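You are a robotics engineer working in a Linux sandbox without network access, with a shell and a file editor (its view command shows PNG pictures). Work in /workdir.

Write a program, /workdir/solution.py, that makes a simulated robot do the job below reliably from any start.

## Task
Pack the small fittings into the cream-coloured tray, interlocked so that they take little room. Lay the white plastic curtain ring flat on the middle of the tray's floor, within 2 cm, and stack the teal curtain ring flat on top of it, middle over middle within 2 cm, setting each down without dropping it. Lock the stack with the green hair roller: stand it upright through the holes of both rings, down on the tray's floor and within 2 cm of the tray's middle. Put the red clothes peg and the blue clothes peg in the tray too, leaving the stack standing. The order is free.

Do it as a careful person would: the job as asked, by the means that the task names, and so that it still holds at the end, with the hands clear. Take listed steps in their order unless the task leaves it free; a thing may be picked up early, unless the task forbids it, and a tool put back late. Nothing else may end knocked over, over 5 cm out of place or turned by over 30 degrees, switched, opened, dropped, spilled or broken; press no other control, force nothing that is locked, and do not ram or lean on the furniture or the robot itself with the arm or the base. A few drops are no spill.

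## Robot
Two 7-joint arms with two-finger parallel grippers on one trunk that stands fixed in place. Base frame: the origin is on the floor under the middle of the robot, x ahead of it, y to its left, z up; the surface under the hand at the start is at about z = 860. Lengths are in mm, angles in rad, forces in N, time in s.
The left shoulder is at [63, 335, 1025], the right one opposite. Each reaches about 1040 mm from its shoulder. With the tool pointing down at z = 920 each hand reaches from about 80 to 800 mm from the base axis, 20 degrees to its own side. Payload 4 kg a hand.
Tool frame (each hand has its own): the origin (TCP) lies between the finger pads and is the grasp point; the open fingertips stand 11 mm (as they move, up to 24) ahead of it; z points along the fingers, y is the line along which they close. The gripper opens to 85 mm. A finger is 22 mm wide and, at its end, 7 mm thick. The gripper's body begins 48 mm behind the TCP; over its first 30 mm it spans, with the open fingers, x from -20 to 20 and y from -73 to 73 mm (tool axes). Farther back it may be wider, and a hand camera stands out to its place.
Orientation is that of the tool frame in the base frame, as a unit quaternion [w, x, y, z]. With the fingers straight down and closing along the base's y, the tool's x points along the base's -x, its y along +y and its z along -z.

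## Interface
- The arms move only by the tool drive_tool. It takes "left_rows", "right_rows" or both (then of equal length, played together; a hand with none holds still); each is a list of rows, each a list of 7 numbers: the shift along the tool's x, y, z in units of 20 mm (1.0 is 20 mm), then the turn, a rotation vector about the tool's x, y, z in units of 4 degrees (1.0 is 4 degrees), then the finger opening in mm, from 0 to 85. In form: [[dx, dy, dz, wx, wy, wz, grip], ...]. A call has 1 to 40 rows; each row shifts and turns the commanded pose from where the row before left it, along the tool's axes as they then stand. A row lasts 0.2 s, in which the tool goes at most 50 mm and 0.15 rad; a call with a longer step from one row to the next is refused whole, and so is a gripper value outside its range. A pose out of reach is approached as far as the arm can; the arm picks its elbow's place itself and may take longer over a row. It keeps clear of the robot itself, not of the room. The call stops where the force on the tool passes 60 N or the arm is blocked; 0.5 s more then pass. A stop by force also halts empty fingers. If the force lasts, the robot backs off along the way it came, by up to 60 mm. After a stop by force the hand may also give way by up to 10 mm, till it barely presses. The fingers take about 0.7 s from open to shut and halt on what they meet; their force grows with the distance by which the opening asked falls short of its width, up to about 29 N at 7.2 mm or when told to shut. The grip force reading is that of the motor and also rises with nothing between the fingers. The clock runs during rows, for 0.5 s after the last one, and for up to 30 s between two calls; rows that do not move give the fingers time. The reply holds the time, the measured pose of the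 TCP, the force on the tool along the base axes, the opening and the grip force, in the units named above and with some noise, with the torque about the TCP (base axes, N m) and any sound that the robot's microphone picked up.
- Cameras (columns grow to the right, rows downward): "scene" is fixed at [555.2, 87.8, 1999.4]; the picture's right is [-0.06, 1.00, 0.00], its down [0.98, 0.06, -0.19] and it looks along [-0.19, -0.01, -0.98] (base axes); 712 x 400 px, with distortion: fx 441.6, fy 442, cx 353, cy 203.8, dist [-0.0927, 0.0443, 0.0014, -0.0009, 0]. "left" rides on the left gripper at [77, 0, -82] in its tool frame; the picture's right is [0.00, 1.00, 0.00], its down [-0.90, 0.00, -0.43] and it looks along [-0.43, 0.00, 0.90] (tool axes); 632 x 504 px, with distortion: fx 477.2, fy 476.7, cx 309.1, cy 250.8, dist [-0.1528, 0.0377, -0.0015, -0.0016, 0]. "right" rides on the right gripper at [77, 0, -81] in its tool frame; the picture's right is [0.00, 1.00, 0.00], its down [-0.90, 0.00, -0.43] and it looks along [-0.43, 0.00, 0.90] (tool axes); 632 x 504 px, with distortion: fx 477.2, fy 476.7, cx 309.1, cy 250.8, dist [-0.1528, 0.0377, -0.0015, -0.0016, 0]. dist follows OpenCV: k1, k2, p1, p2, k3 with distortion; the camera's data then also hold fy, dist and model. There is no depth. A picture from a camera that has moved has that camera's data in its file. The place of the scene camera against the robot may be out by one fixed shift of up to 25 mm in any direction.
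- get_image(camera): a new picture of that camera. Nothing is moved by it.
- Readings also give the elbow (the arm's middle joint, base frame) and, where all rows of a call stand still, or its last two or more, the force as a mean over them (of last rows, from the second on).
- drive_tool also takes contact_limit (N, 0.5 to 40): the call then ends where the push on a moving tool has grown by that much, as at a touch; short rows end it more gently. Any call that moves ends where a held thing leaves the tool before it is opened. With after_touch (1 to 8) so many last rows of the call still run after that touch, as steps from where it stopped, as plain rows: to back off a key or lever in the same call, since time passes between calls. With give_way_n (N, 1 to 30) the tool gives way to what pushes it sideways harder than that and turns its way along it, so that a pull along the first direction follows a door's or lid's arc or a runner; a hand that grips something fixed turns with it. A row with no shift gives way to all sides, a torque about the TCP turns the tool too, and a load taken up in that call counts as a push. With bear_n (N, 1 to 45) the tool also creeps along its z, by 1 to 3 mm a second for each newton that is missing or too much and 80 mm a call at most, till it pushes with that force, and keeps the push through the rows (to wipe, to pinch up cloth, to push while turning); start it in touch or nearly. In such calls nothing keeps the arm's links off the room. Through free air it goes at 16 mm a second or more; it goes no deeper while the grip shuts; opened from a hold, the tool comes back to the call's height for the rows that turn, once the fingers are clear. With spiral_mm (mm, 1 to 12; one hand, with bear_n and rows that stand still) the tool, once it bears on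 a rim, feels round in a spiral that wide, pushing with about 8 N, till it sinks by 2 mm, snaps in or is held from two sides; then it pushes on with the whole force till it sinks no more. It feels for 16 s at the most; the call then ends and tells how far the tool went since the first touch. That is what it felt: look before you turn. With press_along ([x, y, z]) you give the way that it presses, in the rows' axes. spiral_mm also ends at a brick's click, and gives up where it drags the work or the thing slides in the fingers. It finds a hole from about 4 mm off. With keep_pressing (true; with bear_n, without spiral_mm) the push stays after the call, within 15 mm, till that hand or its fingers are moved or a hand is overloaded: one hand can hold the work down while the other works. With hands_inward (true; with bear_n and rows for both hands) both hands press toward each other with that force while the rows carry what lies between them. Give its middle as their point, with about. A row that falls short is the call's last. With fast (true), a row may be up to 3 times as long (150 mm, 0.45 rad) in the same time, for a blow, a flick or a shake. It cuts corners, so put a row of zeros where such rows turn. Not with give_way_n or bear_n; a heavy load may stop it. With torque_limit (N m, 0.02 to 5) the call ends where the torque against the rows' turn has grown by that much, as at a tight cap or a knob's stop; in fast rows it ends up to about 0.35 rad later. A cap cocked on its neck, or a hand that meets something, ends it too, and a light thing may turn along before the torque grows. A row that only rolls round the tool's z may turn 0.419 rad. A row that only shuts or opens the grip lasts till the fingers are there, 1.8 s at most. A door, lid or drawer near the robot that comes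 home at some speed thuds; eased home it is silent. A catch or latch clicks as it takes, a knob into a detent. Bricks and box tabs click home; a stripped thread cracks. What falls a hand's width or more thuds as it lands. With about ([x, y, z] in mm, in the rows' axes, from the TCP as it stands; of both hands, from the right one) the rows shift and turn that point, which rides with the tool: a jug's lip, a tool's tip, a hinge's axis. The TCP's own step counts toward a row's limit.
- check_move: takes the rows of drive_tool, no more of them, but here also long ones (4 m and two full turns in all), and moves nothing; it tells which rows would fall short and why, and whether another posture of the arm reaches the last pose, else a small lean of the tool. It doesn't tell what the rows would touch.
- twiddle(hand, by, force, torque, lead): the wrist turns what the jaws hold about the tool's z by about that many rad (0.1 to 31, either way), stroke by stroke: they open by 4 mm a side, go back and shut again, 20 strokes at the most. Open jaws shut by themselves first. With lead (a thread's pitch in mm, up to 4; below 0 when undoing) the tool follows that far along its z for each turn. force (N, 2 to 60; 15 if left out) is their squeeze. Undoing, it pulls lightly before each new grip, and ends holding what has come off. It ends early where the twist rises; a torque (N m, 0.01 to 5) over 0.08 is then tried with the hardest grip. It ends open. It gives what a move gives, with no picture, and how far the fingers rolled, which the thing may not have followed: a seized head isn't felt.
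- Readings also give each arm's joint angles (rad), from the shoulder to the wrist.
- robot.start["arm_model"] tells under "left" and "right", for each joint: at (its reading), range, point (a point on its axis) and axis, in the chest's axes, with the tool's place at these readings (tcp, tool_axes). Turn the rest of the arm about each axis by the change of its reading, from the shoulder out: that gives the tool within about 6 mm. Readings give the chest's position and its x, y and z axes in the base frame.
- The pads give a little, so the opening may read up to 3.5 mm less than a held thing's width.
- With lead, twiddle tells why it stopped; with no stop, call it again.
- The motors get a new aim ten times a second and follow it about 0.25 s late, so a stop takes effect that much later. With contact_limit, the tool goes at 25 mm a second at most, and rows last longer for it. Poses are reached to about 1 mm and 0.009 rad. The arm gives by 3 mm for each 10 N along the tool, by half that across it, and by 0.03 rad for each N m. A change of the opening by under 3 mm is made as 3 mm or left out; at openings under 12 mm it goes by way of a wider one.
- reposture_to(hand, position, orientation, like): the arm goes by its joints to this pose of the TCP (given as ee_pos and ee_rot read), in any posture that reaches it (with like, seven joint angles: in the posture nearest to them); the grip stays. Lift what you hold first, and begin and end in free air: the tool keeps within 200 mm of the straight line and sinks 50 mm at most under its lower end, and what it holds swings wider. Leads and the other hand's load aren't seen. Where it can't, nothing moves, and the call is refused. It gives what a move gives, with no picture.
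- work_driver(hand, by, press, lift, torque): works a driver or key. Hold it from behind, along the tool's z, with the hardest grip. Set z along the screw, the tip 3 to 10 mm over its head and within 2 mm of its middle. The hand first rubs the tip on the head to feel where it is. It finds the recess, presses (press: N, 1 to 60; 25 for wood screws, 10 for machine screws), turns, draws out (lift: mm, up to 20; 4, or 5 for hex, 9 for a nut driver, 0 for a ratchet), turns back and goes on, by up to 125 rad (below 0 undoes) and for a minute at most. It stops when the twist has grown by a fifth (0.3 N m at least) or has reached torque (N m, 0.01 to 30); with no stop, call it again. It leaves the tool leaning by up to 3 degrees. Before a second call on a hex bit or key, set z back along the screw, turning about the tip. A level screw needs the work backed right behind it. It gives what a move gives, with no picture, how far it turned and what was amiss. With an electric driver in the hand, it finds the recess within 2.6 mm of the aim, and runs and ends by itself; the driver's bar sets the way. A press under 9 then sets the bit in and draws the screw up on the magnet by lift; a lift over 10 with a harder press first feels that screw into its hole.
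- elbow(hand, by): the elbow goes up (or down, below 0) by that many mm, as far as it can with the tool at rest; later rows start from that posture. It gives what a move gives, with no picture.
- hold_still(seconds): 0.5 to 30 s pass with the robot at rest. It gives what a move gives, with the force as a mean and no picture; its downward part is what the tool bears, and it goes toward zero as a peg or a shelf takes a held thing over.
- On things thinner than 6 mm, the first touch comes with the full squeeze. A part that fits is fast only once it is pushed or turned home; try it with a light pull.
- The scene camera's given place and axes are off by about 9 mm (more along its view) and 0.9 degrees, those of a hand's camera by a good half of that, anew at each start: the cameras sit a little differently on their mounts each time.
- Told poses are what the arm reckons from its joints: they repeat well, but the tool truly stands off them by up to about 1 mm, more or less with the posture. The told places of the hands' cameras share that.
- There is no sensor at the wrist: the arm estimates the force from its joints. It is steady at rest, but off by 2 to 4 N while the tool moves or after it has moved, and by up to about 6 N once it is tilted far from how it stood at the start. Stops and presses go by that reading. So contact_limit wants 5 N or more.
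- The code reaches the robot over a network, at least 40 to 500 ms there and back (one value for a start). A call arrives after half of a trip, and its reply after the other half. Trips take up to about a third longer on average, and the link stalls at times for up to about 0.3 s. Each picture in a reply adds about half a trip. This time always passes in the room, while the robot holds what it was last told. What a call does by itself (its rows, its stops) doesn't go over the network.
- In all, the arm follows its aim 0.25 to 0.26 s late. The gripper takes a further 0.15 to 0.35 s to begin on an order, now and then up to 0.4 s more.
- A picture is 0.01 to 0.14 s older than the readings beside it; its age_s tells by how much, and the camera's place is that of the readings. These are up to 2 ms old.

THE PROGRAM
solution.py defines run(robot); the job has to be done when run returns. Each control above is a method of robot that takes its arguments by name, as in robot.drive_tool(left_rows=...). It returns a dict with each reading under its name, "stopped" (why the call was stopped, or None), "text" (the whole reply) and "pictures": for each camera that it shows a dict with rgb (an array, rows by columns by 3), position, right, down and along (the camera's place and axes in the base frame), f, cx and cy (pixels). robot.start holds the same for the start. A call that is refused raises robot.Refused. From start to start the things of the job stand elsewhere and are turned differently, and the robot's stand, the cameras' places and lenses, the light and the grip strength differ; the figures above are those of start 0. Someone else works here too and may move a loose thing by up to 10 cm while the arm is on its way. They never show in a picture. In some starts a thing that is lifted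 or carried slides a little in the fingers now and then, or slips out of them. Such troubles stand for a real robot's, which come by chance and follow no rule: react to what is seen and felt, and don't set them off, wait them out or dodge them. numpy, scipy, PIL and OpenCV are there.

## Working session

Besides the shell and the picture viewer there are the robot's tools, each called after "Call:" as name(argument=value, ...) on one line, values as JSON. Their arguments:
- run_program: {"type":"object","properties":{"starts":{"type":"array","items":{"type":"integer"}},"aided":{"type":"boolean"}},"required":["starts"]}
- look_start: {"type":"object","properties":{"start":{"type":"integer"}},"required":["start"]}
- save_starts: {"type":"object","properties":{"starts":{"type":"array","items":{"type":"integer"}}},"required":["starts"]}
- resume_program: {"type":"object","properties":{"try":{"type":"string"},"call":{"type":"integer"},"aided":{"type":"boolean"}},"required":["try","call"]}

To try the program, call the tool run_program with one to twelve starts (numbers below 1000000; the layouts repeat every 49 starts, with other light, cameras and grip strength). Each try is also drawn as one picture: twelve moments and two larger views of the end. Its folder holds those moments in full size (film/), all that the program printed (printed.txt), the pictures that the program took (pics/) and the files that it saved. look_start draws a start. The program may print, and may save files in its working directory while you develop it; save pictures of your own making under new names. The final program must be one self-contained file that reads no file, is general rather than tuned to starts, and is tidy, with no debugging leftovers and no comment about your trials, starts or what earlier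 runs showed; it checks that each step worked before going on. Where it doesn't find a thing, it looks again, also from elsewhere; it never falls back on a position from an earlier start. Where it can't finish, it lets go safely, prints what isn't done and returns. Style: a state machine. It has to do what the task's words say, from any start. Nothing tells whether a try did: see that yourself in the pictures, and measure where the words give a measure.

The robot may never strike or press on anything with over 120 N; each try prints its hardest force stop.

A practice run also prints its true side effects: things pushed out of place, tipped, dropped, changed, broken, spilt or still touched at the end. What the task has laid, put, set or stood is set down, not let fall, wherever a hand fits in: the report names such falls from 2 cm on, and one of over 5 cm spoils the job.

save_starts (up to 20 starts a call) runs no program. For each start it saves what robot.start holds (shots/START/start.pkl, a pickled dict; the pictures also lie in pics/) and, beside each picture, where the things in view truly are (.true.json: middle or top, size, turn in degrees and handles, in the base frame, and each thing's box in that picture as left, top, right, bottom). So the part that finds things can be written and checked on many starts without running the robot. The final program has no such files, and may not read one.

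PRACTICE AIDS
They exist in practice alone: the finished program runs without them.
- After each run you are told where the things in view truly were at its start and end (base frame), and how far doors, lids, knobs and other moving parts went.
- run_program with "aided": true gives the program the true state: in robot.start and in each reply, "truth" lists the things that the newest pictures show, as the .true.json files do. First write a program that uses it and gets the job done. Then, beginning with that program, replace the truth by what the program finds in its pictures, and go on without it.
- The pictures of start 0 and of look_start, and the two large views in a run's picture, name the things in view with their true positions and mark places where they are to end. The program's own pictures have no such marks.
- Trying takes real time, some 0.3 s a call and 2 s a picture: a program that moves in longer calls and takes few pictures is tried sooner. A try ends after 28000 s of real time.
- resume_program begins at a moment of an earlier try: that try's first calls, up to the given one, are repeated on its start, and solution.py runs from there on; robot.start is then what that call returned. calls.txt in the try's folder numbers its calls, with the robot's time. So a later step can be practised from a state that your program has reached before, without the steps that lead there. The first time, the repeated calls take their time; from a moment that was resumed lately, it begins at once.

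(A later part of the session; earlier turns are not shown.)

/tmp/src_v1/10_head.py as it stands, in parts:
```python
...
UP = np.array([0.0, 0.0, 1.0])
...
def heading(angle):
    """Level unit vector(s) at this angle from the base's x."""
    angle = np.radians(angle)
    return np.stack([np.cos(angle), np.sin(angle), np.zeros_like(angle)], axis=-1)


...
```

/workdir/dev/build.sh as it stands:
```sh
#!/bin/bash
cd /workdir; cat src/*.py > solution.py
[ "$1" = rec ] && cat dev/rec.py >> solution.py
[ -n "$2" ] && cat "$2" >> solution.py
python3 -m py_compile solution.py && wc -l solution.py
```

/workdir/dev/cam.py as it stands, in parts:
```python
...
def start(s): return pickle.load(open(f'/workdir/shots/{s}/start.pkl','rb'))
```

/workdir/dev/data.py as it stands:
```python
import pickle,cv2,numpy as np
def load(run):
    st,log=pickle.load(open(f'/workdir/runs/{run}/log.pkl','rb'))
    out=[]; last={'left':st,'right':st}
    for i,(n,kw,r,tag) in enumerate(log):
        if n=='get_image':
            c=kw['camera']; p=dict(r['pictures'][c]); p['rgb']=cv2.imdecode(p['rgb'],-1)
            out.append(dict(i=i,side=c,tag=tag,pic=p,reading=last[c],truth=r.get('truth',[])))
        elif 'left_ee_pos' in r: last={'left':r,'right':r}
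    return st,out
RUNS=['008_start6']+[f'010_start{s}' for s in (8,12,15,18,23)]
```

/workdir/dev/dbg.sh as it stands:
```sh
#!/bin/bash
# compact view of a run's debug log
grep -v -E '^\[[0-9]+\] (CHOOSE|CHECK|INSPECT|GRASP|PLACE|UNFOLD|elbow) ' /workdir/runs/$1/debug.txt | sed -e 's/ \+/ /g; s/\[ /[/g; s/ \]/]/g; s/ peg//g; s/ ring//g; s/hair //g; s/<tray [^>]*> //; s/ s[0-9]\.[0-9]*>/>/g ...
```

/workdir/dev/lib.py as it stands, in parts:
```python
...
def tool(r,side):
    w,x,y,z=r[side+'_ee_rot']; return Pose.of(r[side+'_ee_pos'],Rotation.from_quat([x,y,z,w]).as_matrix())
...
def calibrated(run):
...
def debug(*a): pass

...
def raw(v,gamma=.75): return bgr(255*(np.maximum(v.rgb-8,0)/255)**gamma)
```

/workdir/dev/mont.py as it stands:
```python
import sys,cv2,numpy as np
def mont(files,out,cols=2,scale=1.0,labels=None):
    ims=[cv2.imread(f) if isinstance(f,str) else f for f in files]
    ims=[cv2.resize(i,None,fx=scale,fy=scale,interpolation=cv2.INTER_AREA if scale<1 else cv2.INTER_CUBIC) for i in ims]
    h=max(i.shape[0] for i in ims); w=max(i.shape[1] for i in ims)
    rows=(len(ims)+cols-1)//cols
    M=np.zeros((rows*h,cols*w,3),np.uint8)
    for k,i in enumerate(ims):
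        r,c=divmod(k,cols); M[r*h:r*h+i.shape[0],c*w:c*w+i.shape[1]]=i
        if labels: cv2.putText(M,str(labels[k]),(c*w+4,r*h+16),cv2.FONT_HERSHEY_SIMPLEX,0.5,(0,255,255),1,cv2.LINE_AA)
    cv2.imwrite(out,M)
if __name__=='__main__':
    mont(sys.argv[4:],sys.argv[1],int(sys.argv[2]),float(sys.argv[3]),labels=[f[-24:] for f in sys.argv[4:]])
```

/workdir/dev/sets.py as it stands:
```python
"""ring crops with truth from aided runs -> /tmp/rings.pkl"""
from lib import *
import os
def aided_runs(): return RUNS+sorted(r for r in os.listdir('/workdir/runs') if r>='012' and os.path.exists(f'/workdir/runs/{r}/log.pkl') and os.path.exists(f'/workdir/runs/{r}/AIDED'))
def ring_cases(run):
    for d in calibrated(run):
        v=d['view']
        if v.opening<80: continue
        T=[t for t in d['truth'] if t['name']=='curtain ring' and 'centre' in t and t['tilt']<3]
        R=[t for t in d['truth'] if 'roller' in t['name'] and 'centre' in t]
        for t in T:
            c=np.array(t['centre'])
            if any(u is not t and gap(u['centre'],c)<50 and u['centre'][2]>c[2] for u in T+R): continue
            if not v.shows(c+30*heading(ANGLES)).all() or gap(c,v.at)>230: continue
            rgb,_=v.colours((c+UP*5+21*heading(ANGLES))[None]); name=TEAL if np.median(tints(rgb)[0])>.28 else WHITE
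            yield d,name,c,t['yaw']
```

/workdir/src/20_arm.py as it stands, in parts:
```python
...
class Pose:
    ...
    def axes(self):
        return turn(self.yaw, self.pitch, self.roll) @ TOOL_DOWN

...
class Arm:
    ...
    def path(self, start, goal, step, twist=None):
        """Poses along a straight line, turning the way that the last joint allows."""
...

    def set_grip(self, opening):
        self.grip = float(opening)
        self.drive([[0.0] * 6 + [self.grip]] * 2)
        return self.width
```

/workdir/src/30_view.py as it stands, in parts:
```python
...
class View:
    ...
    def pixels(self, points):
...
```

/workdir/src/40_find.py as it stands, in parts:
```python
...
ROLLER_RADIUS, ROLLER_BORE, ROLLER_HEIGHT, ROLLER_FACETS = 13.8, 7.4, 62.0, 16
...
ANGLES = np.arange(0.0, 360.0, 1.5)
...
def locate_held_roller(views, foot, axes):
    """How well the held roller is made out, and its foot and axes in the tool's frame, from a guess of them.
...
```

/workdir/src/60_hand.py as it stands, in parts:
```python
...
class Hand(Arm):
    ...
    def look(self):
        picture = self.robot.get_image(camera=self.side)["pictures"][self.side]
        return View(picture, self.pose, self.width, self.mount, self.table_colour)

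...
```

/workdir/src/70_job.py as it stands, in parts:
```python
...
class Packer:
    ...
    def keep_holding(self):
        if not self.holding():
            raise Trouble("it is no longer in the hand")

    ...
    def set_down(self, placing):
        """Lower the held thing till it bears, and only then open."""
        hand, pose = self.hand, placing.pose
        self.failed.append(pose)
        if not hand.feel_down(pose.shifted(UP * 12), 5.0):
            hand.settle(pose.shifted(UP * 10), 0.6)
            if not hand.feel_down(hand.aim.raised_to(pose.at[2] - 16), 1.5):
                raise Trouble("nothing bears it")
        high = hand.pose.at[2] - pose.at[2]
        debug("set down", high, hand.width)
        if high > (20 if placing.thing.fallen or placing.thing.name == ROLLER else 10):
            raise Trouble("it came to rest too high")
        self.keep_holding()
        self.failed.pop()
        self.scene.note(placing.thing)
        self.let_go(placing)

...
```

```bash
cd /workdir; dev/dbg.sh 019_start53 170; echo; dev/dbg.sh 019_start69 170
```

```text
[9] SURVEY None
[23] mount [-2.3 1.3 8. -0.1 -0.1 -0.2 -0.1 0.1 0.1 0.2 0.1 -0. -0. -0.1
 -0.2 -0.1] 831
[37] mount [2.8 -2.1 5.4 -0.3 0.8 0.5 0. 0.1 0.1 -0.1 -0.2 -0.1 -0.1 -0.
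 0.1 0.1] 639
[37] wall -589.00 <blue [259.3 -284.7 867.] y340> <teal [517.5 493.9 866.] y0> <roller [384.5 529.9 891.] y0> <red [438. -332.8 867.] y44> <white [579.2 25.6 866.] y0>
[45] tray 
[55] grasp <red [437.1 -332.8 867.] y44> ([446.5 -323.8 887.3] y-136 p0 r0) o30 room19
[59] width 12.40
[60] placing <red [425.8 -80.9 870.] y149> ([414.6 -74.1 891.2] y-31 p0 r0) o22 room5
[68] set down 1.00 12.40
[78] tray <red [424.6 -80.8 870.] y149> 
[91] grasp <blue [261.2 -285. 867.] y340> ([273.4 -289.5 887.3] y160 p0 r0) o30 room42
[95] width 12.40
[96] placing <blue [367.8 -177.4 870.] y329> ([378.9 -184.2 890.7] y149 p0 r0) o22 room5
[104] set down 0.80 12.40
[114] tray <blue [368.3 -178.3 870.] y327> <red [423.8 -79.7 870.] y149> 
[128] grasp <white [579. 22.6 866.] y347> ([579. 22.6 883.3] y47 p0 r0) o64 room14
[132] width 46.80
[133] placing <white [397.1 -129.5 870.] y320> ([397. -129.6 887.3] y20 p0 r0) o56 room16
[140] set down -0.10 46.80
[154] tray <blue [369.5 -179.6 870.] y327> <red [424.4 -81.1 870.] y149> <white [396.5 -129.9 870.] y321> 
[167] grasp <teal [516. 493.3 866.] y299> ([516. 493.3 883.3] y179 p0 r0) o64 room22
[171] width 0.00
[173] trouble the grip reads 0.0 mm
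[173] RECOVER teal
[184] tray <blue [369.3 -179.4 870.] y327> <red [424.3 -81. 870.] y149> <white [396.3 -130. 870.] y320> 
[205] grasp <teal [483.9 556.4 866.] y298> ([483.9 556.4 883.3] y178 p0 r0) o64 room54
[209] width 46.80
[210] placing <teal [396.3 -130. 882.] y560> ([396.3 -130. 899.2] y80 p0 r0) o56 room23
[216] aim [0.4 0.3 0.] 0.47
[221] set down 0.00 46.80
[235] tray <blue [369.1 -179.6 870.] y327> <teal [395.8 -129. 882.] y199> <red [424. -81. 870.] y149> <white [396.7 -129.7 870.] y320> 
[235] SQUARE roller
[239] pinch 46.80 [0.6 1. -0.9] 16.97
[245] pinch 46.80 [0.7 0.5 -1.3] 4.07
[251] pinch 46.80 [0.3 1. -1.4] 13.26
[261] tray <blue [367.6 -174.9 870.] y328> <teal [393.9 -127.8 882.] y200> <red [423.6 -77. 870.] y149> <white [396.2 -129.3 870.] y199> 
[274] grasp <roller [384. 529.2 891.] y10> ([384. 529.2 923.9] y-170 p0 r0) o42 room945
[278] width 26.80
[282] grasp <roller [384.9 528.9 891.] y22> ([384.9 528.9 923.9] y-158 p0 r0) o42 room945
[286] width 24.50
[287] INSERT roller
[287] placing <roller [393.9 -127.8 895.] y320> ([394. -127.9 928.] y140 p0 r0) o33 room60
[293] aim [1.6 -0.4 0.] -0.98
[293] held 0.86 [-0.4 -0.3 -0.9]
[295] aim [-0.1 0.1 0.] -0.31
[295] held 0.92 [0.1 -2.3 -0.]
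[299] try [0. 0.] [0.4 -0.2 23.7]
[303] try [-0.4 0.2] [-0.5 0.4 23.8]
[307] try [-0.4 -0.8] [-0.3 -1.3 23.9]
[313] try [0.6 0.6] [1.2 0.3 23.8]
[317] try [0. 1.] [0.2 0.7 23.9]
[321] try [-1. -0.2] [-0.8 -0. 23.8]
[325] try [0.8 -1.] [0.7 -1.3 23.6]
[329] try [-0.2 1.4] [0.2 1.3 23.8]
[333] aim [1. -2. 0.] 0.64
[333] held 0.90 [-0.5 -0.7 -1.]
[338] try [0. 0.] [0.5 -0.5 12.7]
[344] try [0. 0.6] [-0.3 -0. 0.8]
[358] tray <blue [368.6 -176.8 870.] y327> <teal [396. -131. 882.] y199> <roller [395.7 -131.1 895.] y309> <red [424. -78.4 870.] y149> <white [396.2 -129.3 870.] y199> 
[358] FINISH roller

[10] SURVEY None
[23] mount [0.9 3.3 -7. 0.6 -0.4 0.1 -0. 0. 0.1 -0.1 -0.1 0.1 0.1 0.
 -0. -0.] 769
[36] mount [2.4 0.9 -0.1 -0.1 0.5 -0.3 -0.1 -0.1 0.2 0.1 -0. 0. -0. 0.
 -0. -0.] 818
[36] wall -589.00 <roller [267.8 207.5 891.] y0> <white [400.8 -93. 866.] y0> <red [270.2 -164.2 867.] y246> <blue [311.2 -88.5 867.] y147>
[45] tray missing=teal
[60] grasp <red [270.6 -164.6 867.] y247> ([265.5 -176.5 887.3] y-113 p0 r0) o30 room73
[64] width 0.00
[66] trouble the grip reads 0.0 mm
[66] RECOVER red
[77] tray missing=teal
[99] grasp <red [293.2 -237.7 867.] y264> ([291.8 -250.6 887.3] y-96 p0 r0) o30 room8
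[103] width 12.00
[104] placing <red [377.4 78.2 870.] y301> ([384.6 66.2 890.6] y-59 p0 r0) o22 room5
[112] set down 1.20 12.00
[126] tray <red [375.7 80.1 870.] y300> missing=teal
[137] grasp <blue [311.5 -86.2 867.] y147> ([300.5 -79.2 887.3] y147 p0 r0) o30 room44
[141] width 12.00
[142] placing <blue [473.5 135.6 870.] y121> ([466.7 147.1 890.8] y121 p0 r0) o22 room5
[150] set down 1.00 12.00
[160] tray <red [375.4 80.3 870.] y300> <blue [474.4 135.8 870.] y122> missing=teal
[175] grasp <white [403.8 -93.6 866.] y227> ([403.8 -93.6 883.3] y-133 p0 r0) o64 room23
[179] width 46.80
[180] placing <white [425.4 107.1 870.] y240> ([425.5 107.3 887.6] y-120 p0 r0) o56 room17
[189] set down 0.10 46.80
[202] tray <white [423.4 109.4 870.] y240> <red [375.4 80.3 870.] y300> <blue [474.1 135.9 870.] y122> missing=teal
[202] SURVEY teal
[239] wall -589.00 <roller [267.8 207.5 891.] y0> <white [423.4 109.4 870.] y240> <red [375.4 80.3 870.] y300> <blue [474.1 135.9 870.] y122> <teal [695.7 489.6 866.] y0>
[247] tray <white [423.8 108.3 870.] y240> <red [375.6 80.3 870.] y300> <blue [474.4 135.9 870.] y122> 
[260] grasp <teal [694.8 488.5 866.] y172> ([692.3 494.9 885.8] y-68 p-20 r0) o56 room9
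[264] width 46.80
[265] placing <teal [423.8 108.3 882.] y480> ([427.2 114.2 901.7] y-120 p-20 r0) o56 room15
[271] aim [0.2 0.6 0.] 0.54
[276] set down -0.10 46.80
[286] tray <white [424. 108.9 870.] y240> <red [376. 79.3 870.] y300> <blue [474.4 133.2 870.] y122> <teal [423.1 109.1 882.] y120> 
[286] SQUARE roller
[290] pinch 46.80 [-0.5 0.4 -1.] 14.93
[296] pinch 46.80 [-0.9 0. -1.7] 4.49
[302] pinch 46.80 [-0.8 -0.2 -1.8] 15.90
[312] tray <white [423.5 109. 870.] y120> <red [376. 80.6 870.] y300> <blue [473.4 135. 870.] y122> <teal [422.3 109.6 882.] y120> 
[322] grasp <roller [268.4 207.6 891.] y1> ([268.4 207.6 923.9] y-179 p0 r0) o42 room45
[326] width 24.40
[327] INSERT roller
[327] placing <roller [422.3 109.6 895.] y360> ([422. 109.6 927.7] y180 p0 r0) o33 room44
[332] aim [-0.1 -0. 0.] -0.56
[332] held 0.83 [-1. -0.4 -0.4]
[334] aim [0.1 0.1 0.] 0.51
[334] held 0.99 [-1.1 -0.6 0.]
[339] try [0. 0.] [-0.1 0.1 0.3]
[349] tray <roller [422.1 109.4 895.] y356> <white [423.5 109. 870.] y120> <red [375.9 80.6 870.] y300> <blue [473.5 134.9 870.] y122> <teal [422.1 109.7 882.] y119> 
[349] FINISH roller
```

```bash
cd /workdir; for r in runs/01[3-9]_*; do echo -n "$(basename $r): "; grep -h 'set down' $r/debug.txt | awk '{printf "%s ", $4}'; echo -n " | "; grep -h '\] held' $r/debug.txt | sed -e 's/.*held //; s/ \+/ /g; s/\[ /[/; s/ \]/]/' | tr '\n' ' '; echo -n " | tries "; grep -c '\] try' $r/debug.txt; done
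```

```text
013_start1: 0.90 1.00 0.30 -0.10  | 0.94  | tries 1
013_start16: 1.20 0.90 0.80 0.30  | 0.90 0.90  | tries 14
013_start2: 1.00 1.10 -0.10 0.10 -0.10  | 0.64 0.75 0.73 0.83  | tries 18
013_start3: 0.80 1.20 0.00 0.10  | 0.80  | tries 1
013_start4: 0.70 0.30 0.10  | 0.87  | tries 3
013_start6: 0.90 1.10 0.20 -0.20  | 0.97  | tries 1
014_start3:  |  | tries 015_start13: 0.90 0.90 0.20 0.00  | 0.96 [-0.7 -1.1 0.1]  | tries 2
015_start22: 0.80 0.70 0.10 -0.10  | 0.84 [0.5 1. -1.1] 0.97 [0.7 1.1 -1.2]  | tries 1
015_start4: 0.70 0.70 0.00 -0.10  | 0.85 [1.1 1.6 -0.7] 0.92 [0.8 1.2 -0.7]  | tries 1
015_start7: 0.90 1.30 -0.30 -0.10  | 1.00 [0.6 0.5 -0.6]  | tries 1
016_start10: 0.90 0.80 -0.20  |  | tries 0
016_start11: 1.20 0.70 -0.20 0.10  | 0.90 [0. 1.3 0.4]  | tries 1
016_start14: 1.30 1.00 0.20 -0.10  | 0.88 [-1.2 -0.9 0.6]  | tries 1
016_start17: 1.20 1.20 0.40 -0.10  | 0.84 [0.3 -0.3 -0.7] 0.95 [0.1 -0.5 -0.5]  | tries 1
016_start19: 1.30 1.10 0.00 0.10  | 0.76 [3. -0.9 -2.4] 0.94 [-1.1 -1.9 -0.5]  | tries 10
016_start20: 0.80 0.60 -0.10 -0.10  | 0.90 [0.2 -0. -1.1]  | tries 1
016_start5: 1.10 0.90 0.00 0.00  | 0.97 [0.9 -0.1 0.3]  | tries 1
016_start9: 1.30 1.10 0.40 0.00  | 0.98 [-0.3 -0.6 -0.4]  | tries 1
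017_start10: 0.50 0.30 -0.20 0.20  | 0.77 [-0.8 -1.1 0.9] 1.00 [-1. -1.3 0.6]  | tries 1
017_start21: 1.00 1.00 -0.10 0.20 0.20 -0.20 -0.10  |  | tries 0
017_start24: 1.20 1.10 0.30 0.30 -0.10 -1.34  | 0.91 [-0.5 0.7 -0.3]  | tries 1
017_start26: 1.50 1.70 0.50 0.00  |  | tries 0
017_start27: 1.10 0.90 0.00 0.10 -0.20  | 0.80 [-0.7 1.1 0.4] 0.82 [-0.3 0.3 -0.1] 1.00 [-0.6 1.1 0.1]  | tries 1
017_start28: 0.90 0.90 -0.20 0.10 -0.10 -0.20 -2.45  | 0.93 [-0.4 0.3 0.]  | tries 1
018_start21: 0.80 0.70 0.10 -0.30 -0.20 0.10 0.10 -0.10 0.00 0.10 0.00 0.60 -0.10 -0.10 -0.81  | 0.96 [0.5 0.6 -0.2]  | tries 1
018_start24: 0.80 1.10 0.00 0.00 0.20 -0.45  | 0.85 [-0.5 0.8 -0.1] 0.90 [-0.5 0.5 -0.3]  | tries 1
018_start26: 1.10 1.60 0.30 0.40 -0.30  |  | tries 0
018_start27: 1.20 1.10 0.00 0.10 -0.20 -0.20  | 0.70 [2.5 1. -1.5] 0.95 [-1.3 1.1 0.4]  | tries 1
019_start100: 0.90 1.20 -0.20 -0.20  | 0.83 [-0.4 -0.8 -0.4] 0.97 [-0.5 -0.9 -0.3]  | tries 2
019_start110: 1.10 0.70 0.10 0.30  | 0.84 [-0. -0.4 -0.9] 0.89 [-0.1 -0.2 -0.4]  | tries 1
019_start53: 1.00 0.80 -0.10 0.00  | 0.86 [-0.4 -0.3 -0.9] 0.92 [0.1 -2.3 -0.] 0.90 [-0.5 -0.7 -1.]  | tries 10
019_start56: 1.10 1.20 0.00 0.00  | 0.70 [-0.1 0.3 -0.5] 0.93 [0.2 0.7 -0.4]  | tries 1
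019_start69: 1.20 1.00 0.10 -0.10  | 0.83 [-1. -0.4 -0.4] 0.99 [-1.1 -0.6 0.]  | tries 1
019_start71: 1.10 0.90 0.00 0.30  | 0.96 [0.8 1.3 -0.1]  | tries 1
019_start76: 0.20 1.40 0.70 -0.10  | 0.89 [-0.7 1.2 0.9]  | tries 1
019_start78: 0.40 0.40 0.00 0.00  | 0.88 [1. 0.7 0.9]  | tries 4grep: runs/014_start3/debug.txt: No such file or directory
grep: runs/014_start3/debug.txt: No such file or directory
grep: runs/014_start3/debug.txt: No such file or directory
```

```bash
cd /workdir; cat dev/held.py; cat dev/lib.py; cat dev/shots.py; cat dev/lg.py
```

```text
"""held-roller fits against truth"""
from sets import *
def cases(run):
    o=calibrated(run); st,log=pickle.load(open(f'/workdir/runs/{run}/log.pkl','rb'))
    for d in o:
        v=d['view']
        if not 20<v.opening<26: continue
        R=[t for t in d['truth'] if 'roller' in t['name'] and 'centre' in t and np.linalg.norm(np.array(t['centre'])-v.tool.at)<45]
        if R: yield d,R[0]
def draw(v,foot,axes,col,im):
    for z,r in ((0,ROLLER_RADIUS),(62,ROLLER_RADIUS),(62,ROLLER_BORE)):
        p=v.pixels(foot+(UP*z+r*heading(ANGLES[::6]))@axes.T)
        for q in p: cv2.circle(im,tuple(np.rint(q).astype(int)),0,col,-1)
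if __name__=='__main__':
    ims=[]
    for run in [r for r in aided_runs() if r>='012']:
        for d,t in cases(run):
            v=d['view']; tool=v.tool; c=np.array(t['centre'])
            foot=(c-31*UP-tool.at)@tool.axes; axes=tool.axes.T
            w=copy(v); w.opening=OPEN
            fits=[fit_held_roller(w, tool.at + tool.axes @ foot + ahead * heading(tool.yaw) - down * UP,tool.axes @ axes) for ahead, down in product((0, 4, -4, 8, -8), (0, 5, 10))]
            s,f,a=max(fits,key=lambda f:f[0])
            print(run,d['i'],f'p{tool.pitch:.0f} tilt{t["tilt"]:.1f} share {s:.2f} first {fits[0][0]:.2f}',((f+31*a[:,2]-c)@turn(tool.yaw)),f'{np.degrees(np.arccos(a[2,2])):.1f}')
            im=raw(v); draw(v,f,a,(0,0,255),im); p=v.pixels(c).astype(int)
            im=im[max(p[1]-150,0):p[1]+110,p[0]-80:p[0]+80]; im=cv2.copyMakeBorder(im,0,260-im.shape[0],0,160-im.shape[1],0)
            ims.append(cv2.putText(im,f'{run[:3]}.{run[9:]}.{d["i"]} {s:.2f}',(2,12),0,.4,(0,255,0)))
    ims=ims[-27:]; ims+=[ims[0]*0]*(-len(ims)%9)
    cv2.imwrite('view/a.png',np.vstack([np.hstack(ims[k:k+9]) for k in range(0,len(ims),9)]))
import glob,sys,time,pickle
sys.path.insert(0,'/workdir/dev')
for _f in sorted(glob.glob('/workdir/src/*.py')): exec(compile(open(_f).read(),_f,'exec'))
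from data import load,RUNS
from mont import mont
def tool(r,side):
    w,x,y,z=r[side+'_ee_rot']; return Pose.of(r[side+'_ee_pos'],Rotation.from_quat([x,y,z,w]).as_matrix())
def view(d,mount=np.zeros(6),col=np.ones(3,'f4')): return View(d['pic'],tool(d['reading'],d['side']),d['reading'][d['side']+'_width'],mount,col)
def calibrated(run):
    import os
    st,o=load(run); f=f'/workdir/runs/{run}/cal.pkl'
    if not os.path.exists(f):
        C={}
        for side in ('left','right'):
            V=[view(d) for d in o if d['side']==side][:4 if run<'011' else 5]
            C[side]=(find_mount(V),find_table_colour(V))
        pickle.dump(C,open(f,'wb'))
    C=pickle.load(open(f,'rb'))
    for d in o: d['view']=view(d,*C[d['side']])
    return o
def show(c): return bgr(255*np.clip(c*[.7,.56,.42],0,1)**.8)
def bgr(a): return np.clip(a,0,255).astype('u1')[...,::-1].copy()
np.set_printoptions(precision=2,suppress=True,linewidth=170)
def debug(*a): pass

from replay import replay
def cloud_picture(v,pts,middle,half=200):
    sh=Sheet(middle,half,1.0); im,ok=v.colours(sh.points(860)); im=show(im*(.6+.4*ok[...,None]))
    pts=pts[np.argsort(pts[:,2])]; c=np.rint(sh.cells(pts)).astype(int)
    for (i,j),z in zip(c,pts[:,2]): cv2.circle(im,(int(j),int(i)),1,cv2.applyColorMap(np.uint8([[np.clip((z-860)*2.55,0,255)]]),cv2.COLORMAP_JET)[0,0].tolist(),-1)
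    return im
def raw(v,gamma=.75): return bgr(255*(np.maximum(v.rgb-8,0)/255)**gamma)
"""raw views: shots.py RUN i j k ..."""
from lib import *
run=sys.argv[1]; want=list(map(int,sys.argv[2:]))
o=calibrated(run)
ims=[cv2.putText(cv2.resize(raw(d['view']),(506,403)),f"{d['i']} {d['side']}",(4,16),0,.6,(0,255,0),2) for w in want for d in [min(o,key=lambda d:abs(d['i']-w))]]
ims+=[ims[0]*0]*(-len(ims)%3)
cv2.imwrite('view/a.png',np.vstack([np.hstack(ims[k:k+3]) for k in range(0,len(ims),3)]))
import pickle,sys,numpy as np
from scipy.spatial.transform import Rotation as R
def yaw(q):
    w,x,y,z=q; return R.from_matrix(R.from_quat([x,y,z,w]).as_matrix()@np.diag([-1,1,-1.])).as_euler('ZYX',degrees=True).round(1)
if __name__=='__main__':
    st,log=pickle.load(open(f'/workdir/runs/{sys.argv[1]}/log.pkl','rb'))
    a,b=int(sys.argv[2]),int(sys.argv[3])
    for s in ('left','right'): print('start',s,st[s+'_ee_pos'],yaw(st[s+'_ee_rot']),st[s+'_joint angles'],st[s+'_elbow'])
    for i,(n,kw,r,tag) in list(enumerate(log))[a:b]:
        if n=='get_image': print(i,n,kw,tag); continue
        s=kw.get('hand') or ('left' if 'left_rows' in kw else 'right')
        print(i,n,s,len(kw.get(s+'_rows',[])),round(r['t'],1),np.round(r[s+'_ee_pos'],1),yaw(r[s+'_ee_rot']),np.round(r[s+'_joint angles'],2),np.round(r[s+'_elbow']),r[s+'_width'],np.round(r[s+'_contact_force'],1),r['stopped'] or '')
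```

```bash
cd /workdir; cat > dev/held2.py <<'E'
"""held2.py RUN i j k: held roller pictures, enlarged, with the fit"""
from lib import *
from held import draw
run=sys.argv[1]; want=list(map(int,sys.argv[2:]))
o=calibrated(run); ims=[]; views=[]
for w in want:
    d=min(o,key=lambda d:abs(d['i']-w)); v=d['view']; views.append(v); tool=v.tool
    foot=np.array([0,0,923.9-860.]); axes=tool.axes.T
    s,f,a=locate_held_roller(views,foot,axes); print(d['i'],s,f-foot)
    s1,f1,a1=locate_held_roller([v],foot,axes); print('   alone',s1,f1-foot)
    for vv,ff,aa in ((v,f1,a1),('max',f,a)):
        if vv=='max': vv=copy(v); vv.rgb=np.max([x.rgb for x in views],0)
        im=raw(vv); p=v.pixels(tool.at+tool.axes@(foot*.5)).astype(int); K=3
        im=cv2.resize(im,None,fx=K,fy=K,interpolation=cv2.INTER_CUBIC)
        F,A=tool.at+tool.axes@ff,tool.axes@aa
        for z,r in ((0,ROLLER_RADIUS),(62,ROLLER_RADIUS),(62,ROLLER_BORE)):
            for q in v.pixels(F+(UP*z+r*heading(ANGLES[::6]))@A.T): cv2.circle(im,tuple(np.rint((q+.5)*K-.5).astype(int)),1,(0,0,255),-1)
        ims.append(im[K*(p[1]-110):K*(p[1]+130),K*(p[0]-75):K*(p[0]+75)])
h=min(i.shape[0] for i in ims)
cv2.imwrite('view/a.png',np.hstack([i[:h] for i in ims]))
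E
dev/py dev/held2.py 019_start53 292 294
```

```text
292 0.8577922077922078 [-0.56 -0.37 -0.8 ]
   alone 0.8577922077922078 [-0.56 -0.37 -0.8 ]
294 0.9442857142857143 [-0.12 -2.53  0.12]
   alone 0.9442857142857143 [-0.14 -2.53  0.15]
```

View /workdir/view/a.png

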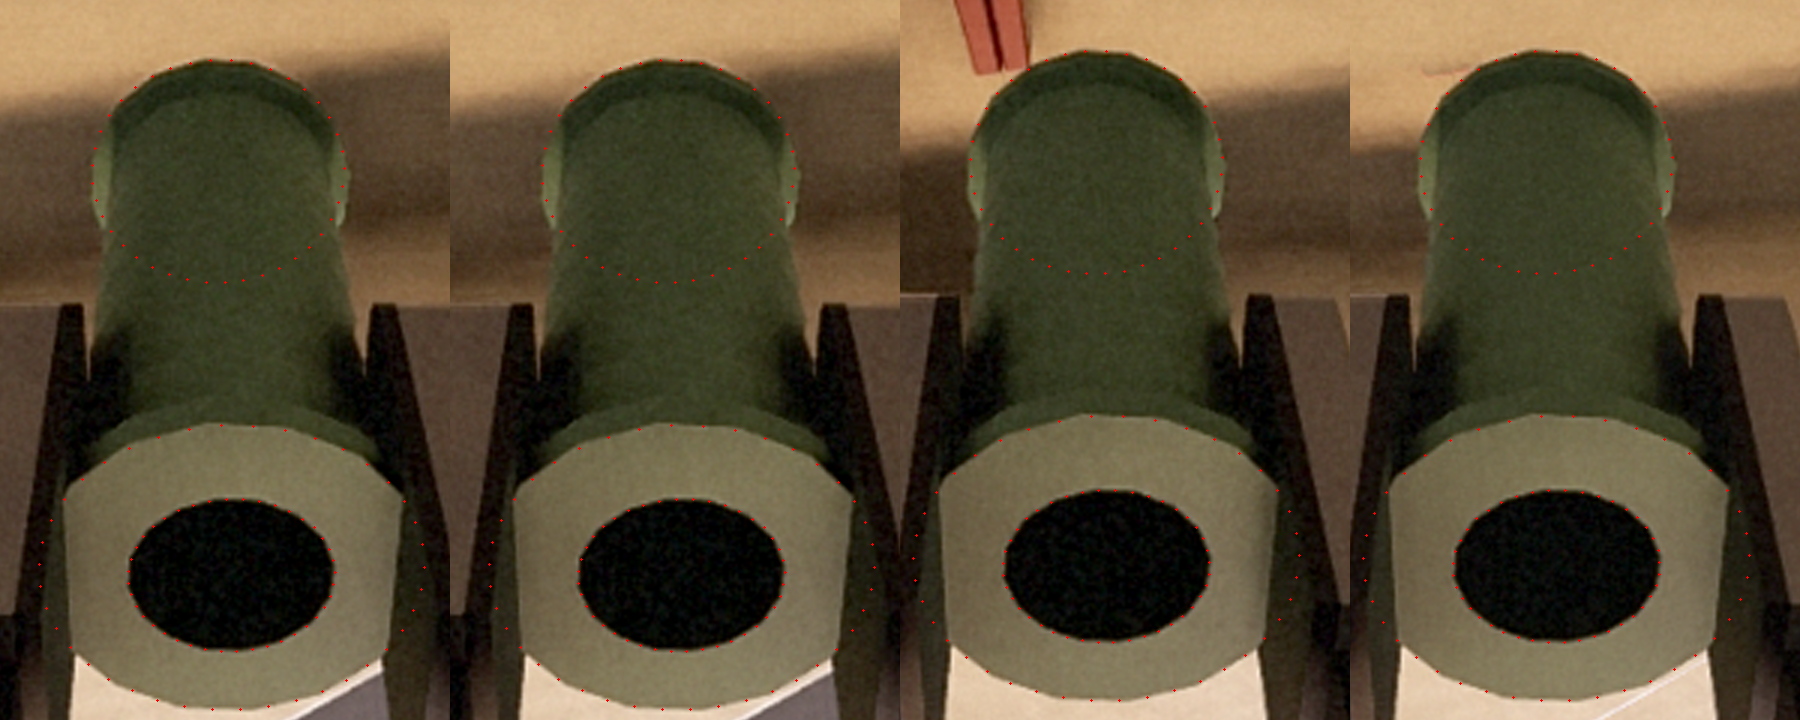

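```bash
cd /workdir; cat dev/data.py; cat > dev/t.py <<'E'
from lib import *
st,log=pickle.load(open('/workdir/runs/019_start53/log.pkl','rb'))
for i in range(288,297):
    n,kw,r,tag=log[i]
    print(i,n,r.get('t'),r.get('left_ee_pos'),r.get('left_ee_rot'),list(r.keys())[:3] if n=='get_image' else '')
    for c,p in r['pictures'].items():
        if c=='left':
            T=tool(r if 'left_ee_pos' in r else log[i-1][2],'left'); 
            print('     cam in tool',(np.array(p['position'])-T.at)@T.axes, np.array(p['along'])@T.axes*100,p.get('age_s'),p['position'],p['along'],p['right'])
E
dev/py dev/t.py
```

```text
import pickle,cv2,numpy as np
def load(run):
    st,log=pickle.load(open(f'/workdir/runs/{run}/log.pkl','rb'))
    out=[]; last={'left':st,'right':st}
    for i,(n,kw,r,tag) in enumerate(log):
        if n=='get_image':
            c=kw['camera']; p=dict(r['pictures'][c]); p['rgb']=cv2.imdecode(p['rgb'],-1)
            out.append(dict(i=i,side=c,tag=tag,pic=p,reading=last[c],truth=r.get('truth',[])))
        elif 'left_ee_pos' in r: last={'left':r,'right':r}
    return st,out
RUNS=['008_start6']+[f'010_start{s}' for s in (8,12,15,18,23)]
288 reposture_to 533.3 [384.9, 528.3, 1013.5] [0.0, 0.981, 0.194, -0.001] 
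289 drive_tool 538.3 [334.1, -45.9, 1013.4] [0.002, 0.94, -0.34, -0.001] 
290 drive_tool 540.1 [394.3, -127.8, 1013.6] [0.001, 0.94, -0.34, 0.0] 
291 drive_tool 541.4 [366.7, -104.7, 987.5] [0.001, 0.94, -0.34, 0.0] 
292 get_image None None None ['stopped', 'taken', 'pictures']
     cam in tool [ 77.17  -0.67 -82.25] [-43.26   0.01  90.15] 0.031 [ 426.5 -153.4 1069.8] [-0.33  0.28 -0.9 ] [-0.64 -0.77  0.  ]
293 drive_tool 543.4 [392.0, -76.9, 989.1] [0.002, 0.936, -0.351, -0.001] 
294 get_image None None None ['stopped', 'taken', 'pictures']
     cam in tool [ 77.52  -2.02 -81.35] [-43.22  -0.63  90.18] 0.032 [ 452.  -126.1 1070.4] [-0.32  0.29 -0.9 ] [-0.66 -0.75 -0.  ]
295 drive_tool 545.6 [394.8, -130.0, 987.6] [-0.002, 0.936, -0.351, 0.0] 
296 drive_tool 546.6 [394.1, -129.5, 957.4] [-0.001, 0.936, -0.351, 0.0] 
```

```bash
cd /workdir; cat > dev/t.py <<'E'
from lib import *
import glob,os
for run in sorted(glob.glob('/workdir/runs/019*')):
    st,log=pickle.load(open(run+'/log.pkl','rb')); last=st; D={'left':[],'right':[]}
    for n,kw,r,tag in log:
        if n=='get_image':
            c=kw['camera']; p=r['pictures'][c]; T=tool(last,c)
            A=np.array([p['right'],p['down'],p['along']]).T
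            D[c].append(np.r_[(np.array(p['position'])-T.at)@T.axes, Rotation.from_matrix(T.axes.T@A).as_euler('xyz',degrees=True)])
        elif 'left_ee_pos' in r: last=r
    for c in D:
        d=np.array(D[c]); m=np.median(d,0); e=np.abs(d-m)
        print(os.path.basename(run),c,len(d),m,'p80',np.percentile(e,80,axis=0),'max',e.max(0))
print(repr(p['along']),p['position'],p.keys())
s=pickle.load(open('/workdir/shots/3/start.pkl','rb')); 
for c in ('left','right'):
    p=s['pictures'][c]; T=tool(s,c); A=np.array([p['right'],p['down'],p['along']]).T
    print(s[c+'_ee_rot'],(np.array(p['position'])-T.at)@T.axes, Rotation.from_matrix(T.axes.T@A).as_euler('xyz',degrees=True), [float(x) for x in p['along']])
E
dev/py dev/t.py
```

```text
019_start100 left 27 [ 77.13  -0.34 -81.99 -25.48  -0.03  89.89] p80 [0.85 0.96 0.31 0.08 0.08 0.09] max [1.47 1.15 0.76 0.1  0.22 0.19]
019_start100 right 29 [ 76.47  -0.32 -81.3  -25.49  -0.03  89.89] p80 [0.23 0.72 0.32 0.08 0.08 0.09] max [1.05 0.97 0.63 0.14 0.15 0.15]
019_start110 left 29 [ 76.53  -0.28 -81.92 -25.5    0.02  90.  ] p80 [0.34 1.15 0.3  0.06 0.08 0.07] max [0.69 1.3  0.54 0.14 0.23 0.09]
019_start110 right 26 [ 76.68  -0.22 -81.4  -25.49  -0.    90.01] p80 [0.48 0.55 0.3  0.07 0.07 0.07] max [1.01 0.93 0.71 0.12 0.1  0.1 ]
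019_start53 left 29 [ 77.27  -0.37 -81.8  -25.54  -0.03  90.05] p80 [0.97 0.75 0.45 0.14 0.14 0.09] max [1.57 1.65 0.9  0.19 0.35 0.24]
019_start53 right 37 [ 76.57  -0.45 -81.42 -25.44  -0.07  90.08] p80 [0.54 0.52 0.29 0.13 0.13 0.06] max [1.08 1.27 0.82 0.17 0.35 0.2 ]
019_start56 left 46 [ 77.26   0.38 -81.9  -25.53  -0.06  90.05] p80 [0.5  0.59 0.39 0.11 0.11 0.11] max [1.32 1.6  0.84 0.26 0.33 0.21]
019_start56 right 20 [ 77.19  -0.28 -81.29 -25.51  -0.07  90.09] p80 [0.38 0.7  0.38 0.08 0.14 0.13] max [0.7  1.26 1.34 0.24 0.38 0.19]
019_start69 left 52 [ 76.45  -0.15 -81.95 -25.49   0.03  89.99] p80 [0.56 0.63 0.38 0.11 0.1  0.08] max [1.36 1.23 0.96 0.19 0.25 0.23]
019_start69 right 25 [ 76.43  -0.16 -81.4  -25.53  -0.02  89.99] p80 [0.39 0.55 0.3  0.07 0.09 0.12] max [1.1  1.12 0.5  0.16 0.16 0.19]
019_start71 left 36 [ 76.6    0.59 -82.07 -25.49  -0.02  90.02] p80 [0.77 0.53 0.33 0.07 0.11 0.08] max [1.31 1.42 1.15 0.16 0.3  0.22]
019_start71 right 19 [ 77.71  -0.03 -80.93 -25.48  -0.01  90.01] p80 [0.47 0.81 0.36 0.08 0.08 0.07] max [0.6  1.04 0.59 0.12 0.13 0.19]
019_start76 left 24 [ 77.36   0.91 -82.06 -25.49   0.    90.01] p80 [0.33 0.36 0.33 0.06 0.06 0.07] max [0.82 2.23 0.64 0.15 0.08 0.18]
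019_start76 right 37 [ 77.26   0.44 -81.39 -25.46  -0.01  90.03] p80 [0.67 0.53 0.37 0.07 0.07 0.07] max [1.32 1.03 0.71 0.14 0.17 0.13]
019_start78 left 27 [ 76.66  -0.13 -82.14 -25.55  -0.02  90.  ] p80 [1.31 0.71 0.33 0.22 0.14 0.06] max [1.8  1.18 0.6  0.29 0.17 0.08]
019_start78 right 26 [ 76.29  -0.2  -81.4  -25.44  -0.16  89.97] p80 [0.34 0.54 0.29 0.13 0.1  0.05] max [1.16 0.81 0.64 0.27 0.23 0.12]
array([-0.08, -0.42, -0.9 ]) [ 454.3  174.9 1202.2] dict_keys(['position', 'right', 'down', 'along', 'f', 'cx', 'cy', 'fy', 'dist', 'model', 'age_s', 'rgb'])
[0.0, 0.001, 1.0, 0.0] [ 77.5    0.84 -82.1 ] [-25.47  -0.04  90.  ] [0.4301, -0.0014, -0.9028]
[0.001, 0.0, 1.0, 0.0] [ 77.24  -0.4  -81.35] [-25.42   0.02  90.08] [0.431, -0.0004, -0.9024]
```

```bash
cd /workdir; ls runs/019_start53 runs/019_start53/pics | head -30; cat > dev/t.py <<'E'
from lib import *
import glob,os,json
for run in sorted(glob.glob('/workdir/runs/01[68]*')):
    k=run.split('start')[1]
    if not os.path.exists(f'/workdir/shots/{k}/start.pkl'): continue
    s=pickle.load(open(f'/workdir/shots/{k}/start.pkl','rb'))
    st,log=pickle.load(open(run+'/log.pkl','rb')); last=st; D={'left':[],'right':[]}
    for n,kw,r,tag in log:
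        if n=='get_image':
            c=kw['camera']; p=r['pictures'][c]; T=tool(last,c)
            A=np.array([p['right'],p['down'],p['along']]).T
            D[c].append(np.r_[(np.array(p['position'])-T.at)@T.axes, Rotation.from_matrix(T.axes.T@A).as_euler('xyz',degrees=True)])
        elif 'left_ee_pos' in r: last=r
    for c in D:
        d=np.array(D[c]); m=np.mean(d,0)
        p=s['pictures'][c]; T=tool(s,c); A=np.array([p['right'],p['down'],p['along']]).T
        print(os.path.basename(run),c,len(d),m-np.r_[(np.array(p['position'])-T.at)@T.axes, Rotation.from_matrix(T.axes.T@A).as_euler('xyz',degrees=True)])
E
dev/py dev/t.py
```

```text
runs/019_start53:
cal.pkl
calls.txt
debug.txt
film
film.png
log.pkl
pics
printed.txt
solution.py

runs/019_start53/pics:
000_left.json
000_left.png
000_right.json
000_right.png
000_scene.json
000_scene.png
014_left.json
014_left.png
017_left.json
017_left.png
020_left.json
020_left.png
024_left.json
024_left.png
026_left.json
026_left.png
033_right.json
033_right.png
016_start10 left 122 [ 0.49 -1.   -0.12  0.1  -0.04  0.  ]
016_start10 right 34 [-0.55 -0.27  0.09  0.17  0.09  0.04]
016_start11 left 14 [-1.1   0.59  0.2   0.04 -0.    0.05]
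016_start11 right 40 [-0.48  0.68 -0.08  0.1   0.02 -0.06]
016_start14 left 27 [ 0.13 -1.61  0.15  0.   -0.01 -0.04]
016_start14 right 26 [-0.82  0.05 -0.15  0.04 -0.09 -0.05]
016_start17 left 16 [ 1.09  0.59  0.02 -0.08 -0.07 -0.07]
016_start17 right 38 [ 0.64 -0.72  0.03  0.04 -0.06 -0.03]
016_start19 left 38 [ 1.01 -1.28  0.06 -0.05  0.01 -0.04]
016_start19 right 17 [-0.45 -0.63 -0.34  0.02 -0.04  0.03]
016_start20 left 50 [-1.03  0.84  0.15 -0.07  0.03  0.02]
016_start20 right 18 [0.46 0.44 0.03 0.01 0.02 0.05]
016_start5 left 24 [1.29 0.78 0.23 0.02 0.03 0.03]
016_start5 right 29 [ 0.63 -0.71  0.23  0.02 -0.03 -0.03]
016_start9 left 26 [-0.86 -0.23  0.09 -0.    0.02 -0.06]
016_start9 right 29 [ 0.09  1.14  0.16  0.01 -0.04  0.04]
018_start21 left 137 [ 0.31 -1.    0.13 -0.01 -0.01 -0.05]
018_start21 right 38 [-0.68  0.58 -0.12 -0.04 -0.02 -0.02]
018_start24 left 47 [ 0.96 -0.87 -0.09 -0.02  0.07 -0.01]
018_start24 right 46 [-0.88 -0.12  0.01  0.02  0.    0.03]
018_start26 left 77 [ 1.52 -0.64 -0.31  0.08  0.06 -0.04]
018_start26 right 57 [-0.6  -0.82 -0.04  0.01  0.09  0.02]
018_start27 left 30 [-1.02  1.    0.13  0.19 -0.18  0.03]
018_start27 right 76 [0.19 0.93 0.14 0.2  0.02 0.03]
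```

```bash
cd /workdir; cat > dev/t.py <<'E'
from lib import *
import glob,os,json
for run in ['019_start53','019_start76','018_start21']:
    st,log=pickle.load(open('/workdir/runs/'+run+'/log.pkl','rb')); last=st; D={'left':[],'right':[]}
    for i,(n,kw,r,tag) in enumerate(log):
        if n=='get_image':
            c=kw['camera']; p=r['pictures'][c]; T=tool(last,c)
            A=np.array([p['right'],p['down'],p['along']]).T
            D[c].append((i,T,np.array(p['position']),A))
        elif 'left_ee_pos' in r: last=r
    for c in D:
        X=np.concatenate([np.c_[T.axes,np.eye(3)[:,:2]] for i,T,p,A in D[c]]); y=np.concatenate([p-T.at for i,T,p,A in D[c]])
        s=np.linalg.lstsq(X,y,rcond=None)[0]; e=(y-X@s).reshape(-1,3)
        print(run,c,s,'rms',e.std(0),'max',np.abs(e).max(0))
        if run=='019_start53' and c=='left':
            for (i,T,p,A),ee in zip(D[c],e): print('   ',i,T.at,f'{T.yaw:.0f} {T.pitch:.0f}',ee,Rotation.from_matrix(T.axes.T@A).as_euler('xyz',degrees=True))
E
dev/py dev/t.py
```

```text
019_start53 left [ 76.84  -0.04 -81.85   0.61   0.48] rms [0.45 0.35 0.38] max [1.27 0.66 0.85]
    10 [ 360.1  379.7 1120.4] 90 -0 [-0.14  0.19 -0.33] [-25.54   0.05  89.95]
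    12 [ 440.5  379.8 1119.3] 90 -0 [-0.79  0.09 -0.33] [-25.53  -0.07  90.05]
    14 [ 479.6  299.5 1119.2] 180 -0 [-0.18  0.58  0.36] [-25.49  -0.04  90.1 ]
    17 [ 429.1   59.3 1119.4] 90 0 [1.27 0.66 0.35] [-25.4    0.32  90.  ]
    19 [ 480.3  230.4 1119.4] 15 0 [-0.02 -0.63  0.49] [-25.35   0.26  89.99]
    121 [ 535.3    1.6 1120.2] 29 0 [-0.26  0.23 -0.5 ] [-25.5  -0.   90. ]
    123 [ 521.1   27.4 1120.3] 29 -0 [ 0.34 -0.21 -0.08] [-25.35   0.26  90.04]
    125 [ 510.   -13.1 1119.3] 29 -0 [-0.52  0.46  0.39] [-25.37  -0.06  90.15]
    127 [578.7  23.2 973.6] 47 0 [-0.9   0.2  -0.75] [-25.48   0.09  90.09]
    160 [ 565.1  510.1 1120.6] -161 0 [ 0.04  0.19 -0.08] [-25.63  -0.05  90.01]
    162 [ 574.8  482.1 1120.3] -161 0 [0.14 0.38 0.02] [-25.66   0.01  90.07]
    164 [ 592.8  520.6 1119.8] -161 0 [ 0.03 -0.57  0.12] [-25.52  -0.19  90.05]
    166 [516.  493.2 973.9] 179 -0 [0.22 0.38 0.06] [-25.65  -0.05  90.02]
    190 [ 563.5  509.3 1120.2] -161 0 [ 0.05  0.16 -0.35] [-25.55  -0.09  90.1 ]
    192 [ 573.2  481.3 1120.3] -161 0 [ 0.17 -0.52 -0.28] [-25.56  -0.01  90.24]
    194 [ 591.9  520.  1119.1] -161 -0 [-0.59 -0.43  0.23] [-25.44  -0.18  90.07]
    198 [ 529.4  580.3 1119.7] -153 0 [-0.15 -0.02  0.25] [-25.52  -0.06  90.01]
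    200 [ 543.2  553.2 1119.9] -153 0 [-0.02 -0.5  -0.19] [-25.54   0.04  90.14]
    202 [ 555.7  593.8 1119.1] -153 -0 [ 0.23 -0.02  0.23] [-25.39  -0.13  90.02]
    204 [483.2 556.2 973.8] -180 -0 [-0.12 -0.21 -0.5 ] [-25.63  -0.03  89.94]
    215 [402.8 -90.9 959.5] 80 0 [ 0.14 -0.33 -0.37] [-25.57   0.11  90.1 ]
    267 [ 433.2  517.6 1120.3] 166 -0 [-0.16 -0.16 -0.13] [-25.6   -0.01  90.03]
    269 [ 425.6  488.7 1120.3] 166 -0 [-0.14 -0.2   0.49] [-25.58   0.08  90.07]
    271 [ 462.   510.7 1119.7] 166 -0 [-0.4  -0.08  0.85] [-25.4   -0.15  90.02]
    273 [ 384.1  529.3 1014.1] -171 0 [ 0.06 -0.19 -0.15] [-25.67  -0.1   90.29]
    281 [ 383.9  528.9 1014. ] -157 -0 [ 0.03  0.14 -0.05] [-25.54  -0.03  90.16]
    292 [ 366.7 -104.7  987.5] 140 0 [ 0.04 -0.21  0.4 ] [-25.63   0.05  90.09]
    294 [392.  -76.9 989.1] 139 -0 [ 1.2   0.56 -0.51] [-25.61  -0.38  90.05]
    332 [ 368.5 -104.2  987.2] 138 -0 [0.44 0.04 0.4 ] [-25.69   0.02  90.03]
019_start53 right [ 76.82   0.03 -81.45  -0.54   0.06] rms [0.33 0.32 0.27] max [0.8  0.96 0.8 ]
019_start76 left [ 76.79  -0.1  -82.06  -0.48  -1.11] rms [0.14 0.2  0.29] max [0.29 0.54 0.66]
019_start76 right [ 76.88   0.05 -81.37   0.73   0.15] rms [0.18 0.29 0.27] max [0.41 0.9  0.73]
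018_start21 left [ 76.9    0.   -82.02   0.13   0.83] rms [0.2  0.19 0.23] max [0.53 0.54 0.69]
018_start21 right [ 76.94   0.05 -81.32  -0.58  -0.28] rms [0.22 0.15 0.3 ] max [0.58 0.56 0.82]
```

```bash
cd /workdir; cat > dev/t.py <<'E'
from lib import *
st,log=pickle.load(open('/workdir/runs/019_start53/log.pkl','rb'))
for i in list(range(20,44))+list(range(262,272)):
    n,kw,r,tag=log[i]
    if 'left_ee_pos' in r: print(i,n,[k for k in kw if 'rows' in k],r['t'],r['left_ee_pos'],r['right_ee_pos'])
E
dev/py dev/t.py
```

```text
20 drive_tool ['left_rows'] 40.3 [480.1, 230.3, 1119.4] [259.9, -420.0, 1120.2]
21 drive_tool ['left_rows'] 45.7 [335.8, 451.7, 1119.9] [259.9, -420.0, 1120.2]
22 drive_tool ['left_rows'] 47.3 [259.8, 419.5, 1119.7] [259.9, -420.0, 1120.2]
23 drive_tool ['right_rows'] 52.7 [260.1, 419.8, 1119.8] [360.7, -380.3, 1120.2]
25 drive_tool ['right_rows'] 54.6 [260.1, 419.8, 1119.8] [440.3, -380.1, 1119.0]
27 drive_tool ['right_rows'] 58.4 [260.2, 419.8, 1119.8] [480.1, -300.2, 1118.8]
29 drive_tool ['right_rows'] 62.1 [260.2, 419.8, 1119.8] [428.8, -59.9, 1119.9]
31 reposture_to [] 64.4 [260.2, 419.8, 1119.8] [429.3, -60.2, 1119.6]
32 drive_tool ['right_rows'] 67.3 [260.2, 419.7, 1119.8] [479.7, -229.7, 1120.2]
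34 drive_tool ['right_rows'] 68.9 [260.2, 419.8, 1119.8] [479.8, -229.8, 1120.2]
35 drive_tool ['right_rows'] 74.3 [260.2, 419.8, 1119.8] [337.7, -440.5, 1119.8]
36 drive_tool ['right_rows'] 75.8 [260.2, 419.8, 1119.7] [259.2, -419.4, 1120.0]
37 drive_tool ['right_rows'] 89.5 [260.1, 419.8, 1119.8] [338.0, -439.3, 1119.5]
38 drive_tool ['right_rows'] 92.7 [260.0, 419.7, 1119.9] [408.9, -80.0, 1119.3]
39 drive_tool ['right_rows'] 93.8 [260.2, 419.8, 1119.8] [409.2, -80.3, 1119.3]
41 drive_tool ['right_rows'] 95.3 [260.1, 419.8, 1119.8] [438.2, -87.8, 1119.2]
43 drive_tool ['right_rows'] 97.0 [260.2, 419.8, 1119.8] [415.6, -51.1, 1120.2]
262 drive_tool ['right_rows'] 490.2 [260.1, 419.9, 1119.6] [337.2, -438.4, 1120.0]
263 drive_tool ['right_rows'] 491.6 [260.2, 419.9, 1119.6] [260.1, -419.8, 1119.9]
264 drive_tool ['left_rows'] 493.2 [336.2, 452.1, 1119.6] [259.6, -419.7, 1120.1]
265 drive_tool ['left_rows'] 494.8 [433.6, 517.9, 1120.0] [259.7, -419.7, 1120.1]
266 drive_tool ['left_rows'] 496.0 [433.2, 517.6, 1120.3] [259.7, -419.7, 1120.0]
268 drive_tool ['left_rows'] 497.5 [425.6, 488.7, 1120.3] [259.8, -419.6, 1120.1]
270 drive_tool ['left_rows'] 499.2 [462.0, 510.7, 1119.7] [259.6, -419.7, 1120.1]
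```

```bash
cd /workdir; python3 - <<'E'
p='src/20_arm.py'; s=open(p).read()
old="""    def set_grip(self, opening):
"""
new="""    def rest(self):
        \"\"\"Let the joints creep to a standstill, so that the readings hold for the next picture.\"\"\"
        self.reading = self.robot.hold_still(seconds=1.5)

    def set_grip(self, opening):
"""
assert old in s; open(p,'w').write(s.replace(old,new))
p='src/70_job.py'; s=open(p).read()
old="""        self.keep_holding()
        view = self.hand.look()
"""
new="""        self.hand.rest()
        self.keep_holding()
        view = self.hand.look()
"""
assert old in s; open(p,'w').write(s.replace(old,new))
E
dev/build.sh rec; cat > dev/verdict.py <<'E'
"""verdict.py PREFIX: short summary of debug logs"""
import sys,glob,re,os
for r in sorted(glob.glob(f'/workdir/runs/{sys.argv[1]}*')):
    if not os.path.exists(r+'/debug.txt'): continue
    L=open(r+'/debug.txt').read().split('\n')
    g=lambda w:[re.sub(r' +',' ',l.split('] ',1)[1][len(w)+1:]) for l in L if '] '+w+' ' in l]
    print(os.path.basename(r),'surveys',len(g('SURVEY')),'down',*[x.split()[0] for x in g('set down')],'| room',*[x.split('room')[-1] for x in g('grasp')],'| held',*g('held'),'| tries',len(g('try')),'| elbow',min(float(x.split()[0]) for x in g('elbow')))
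E
```

```text
1804 solution.py
```

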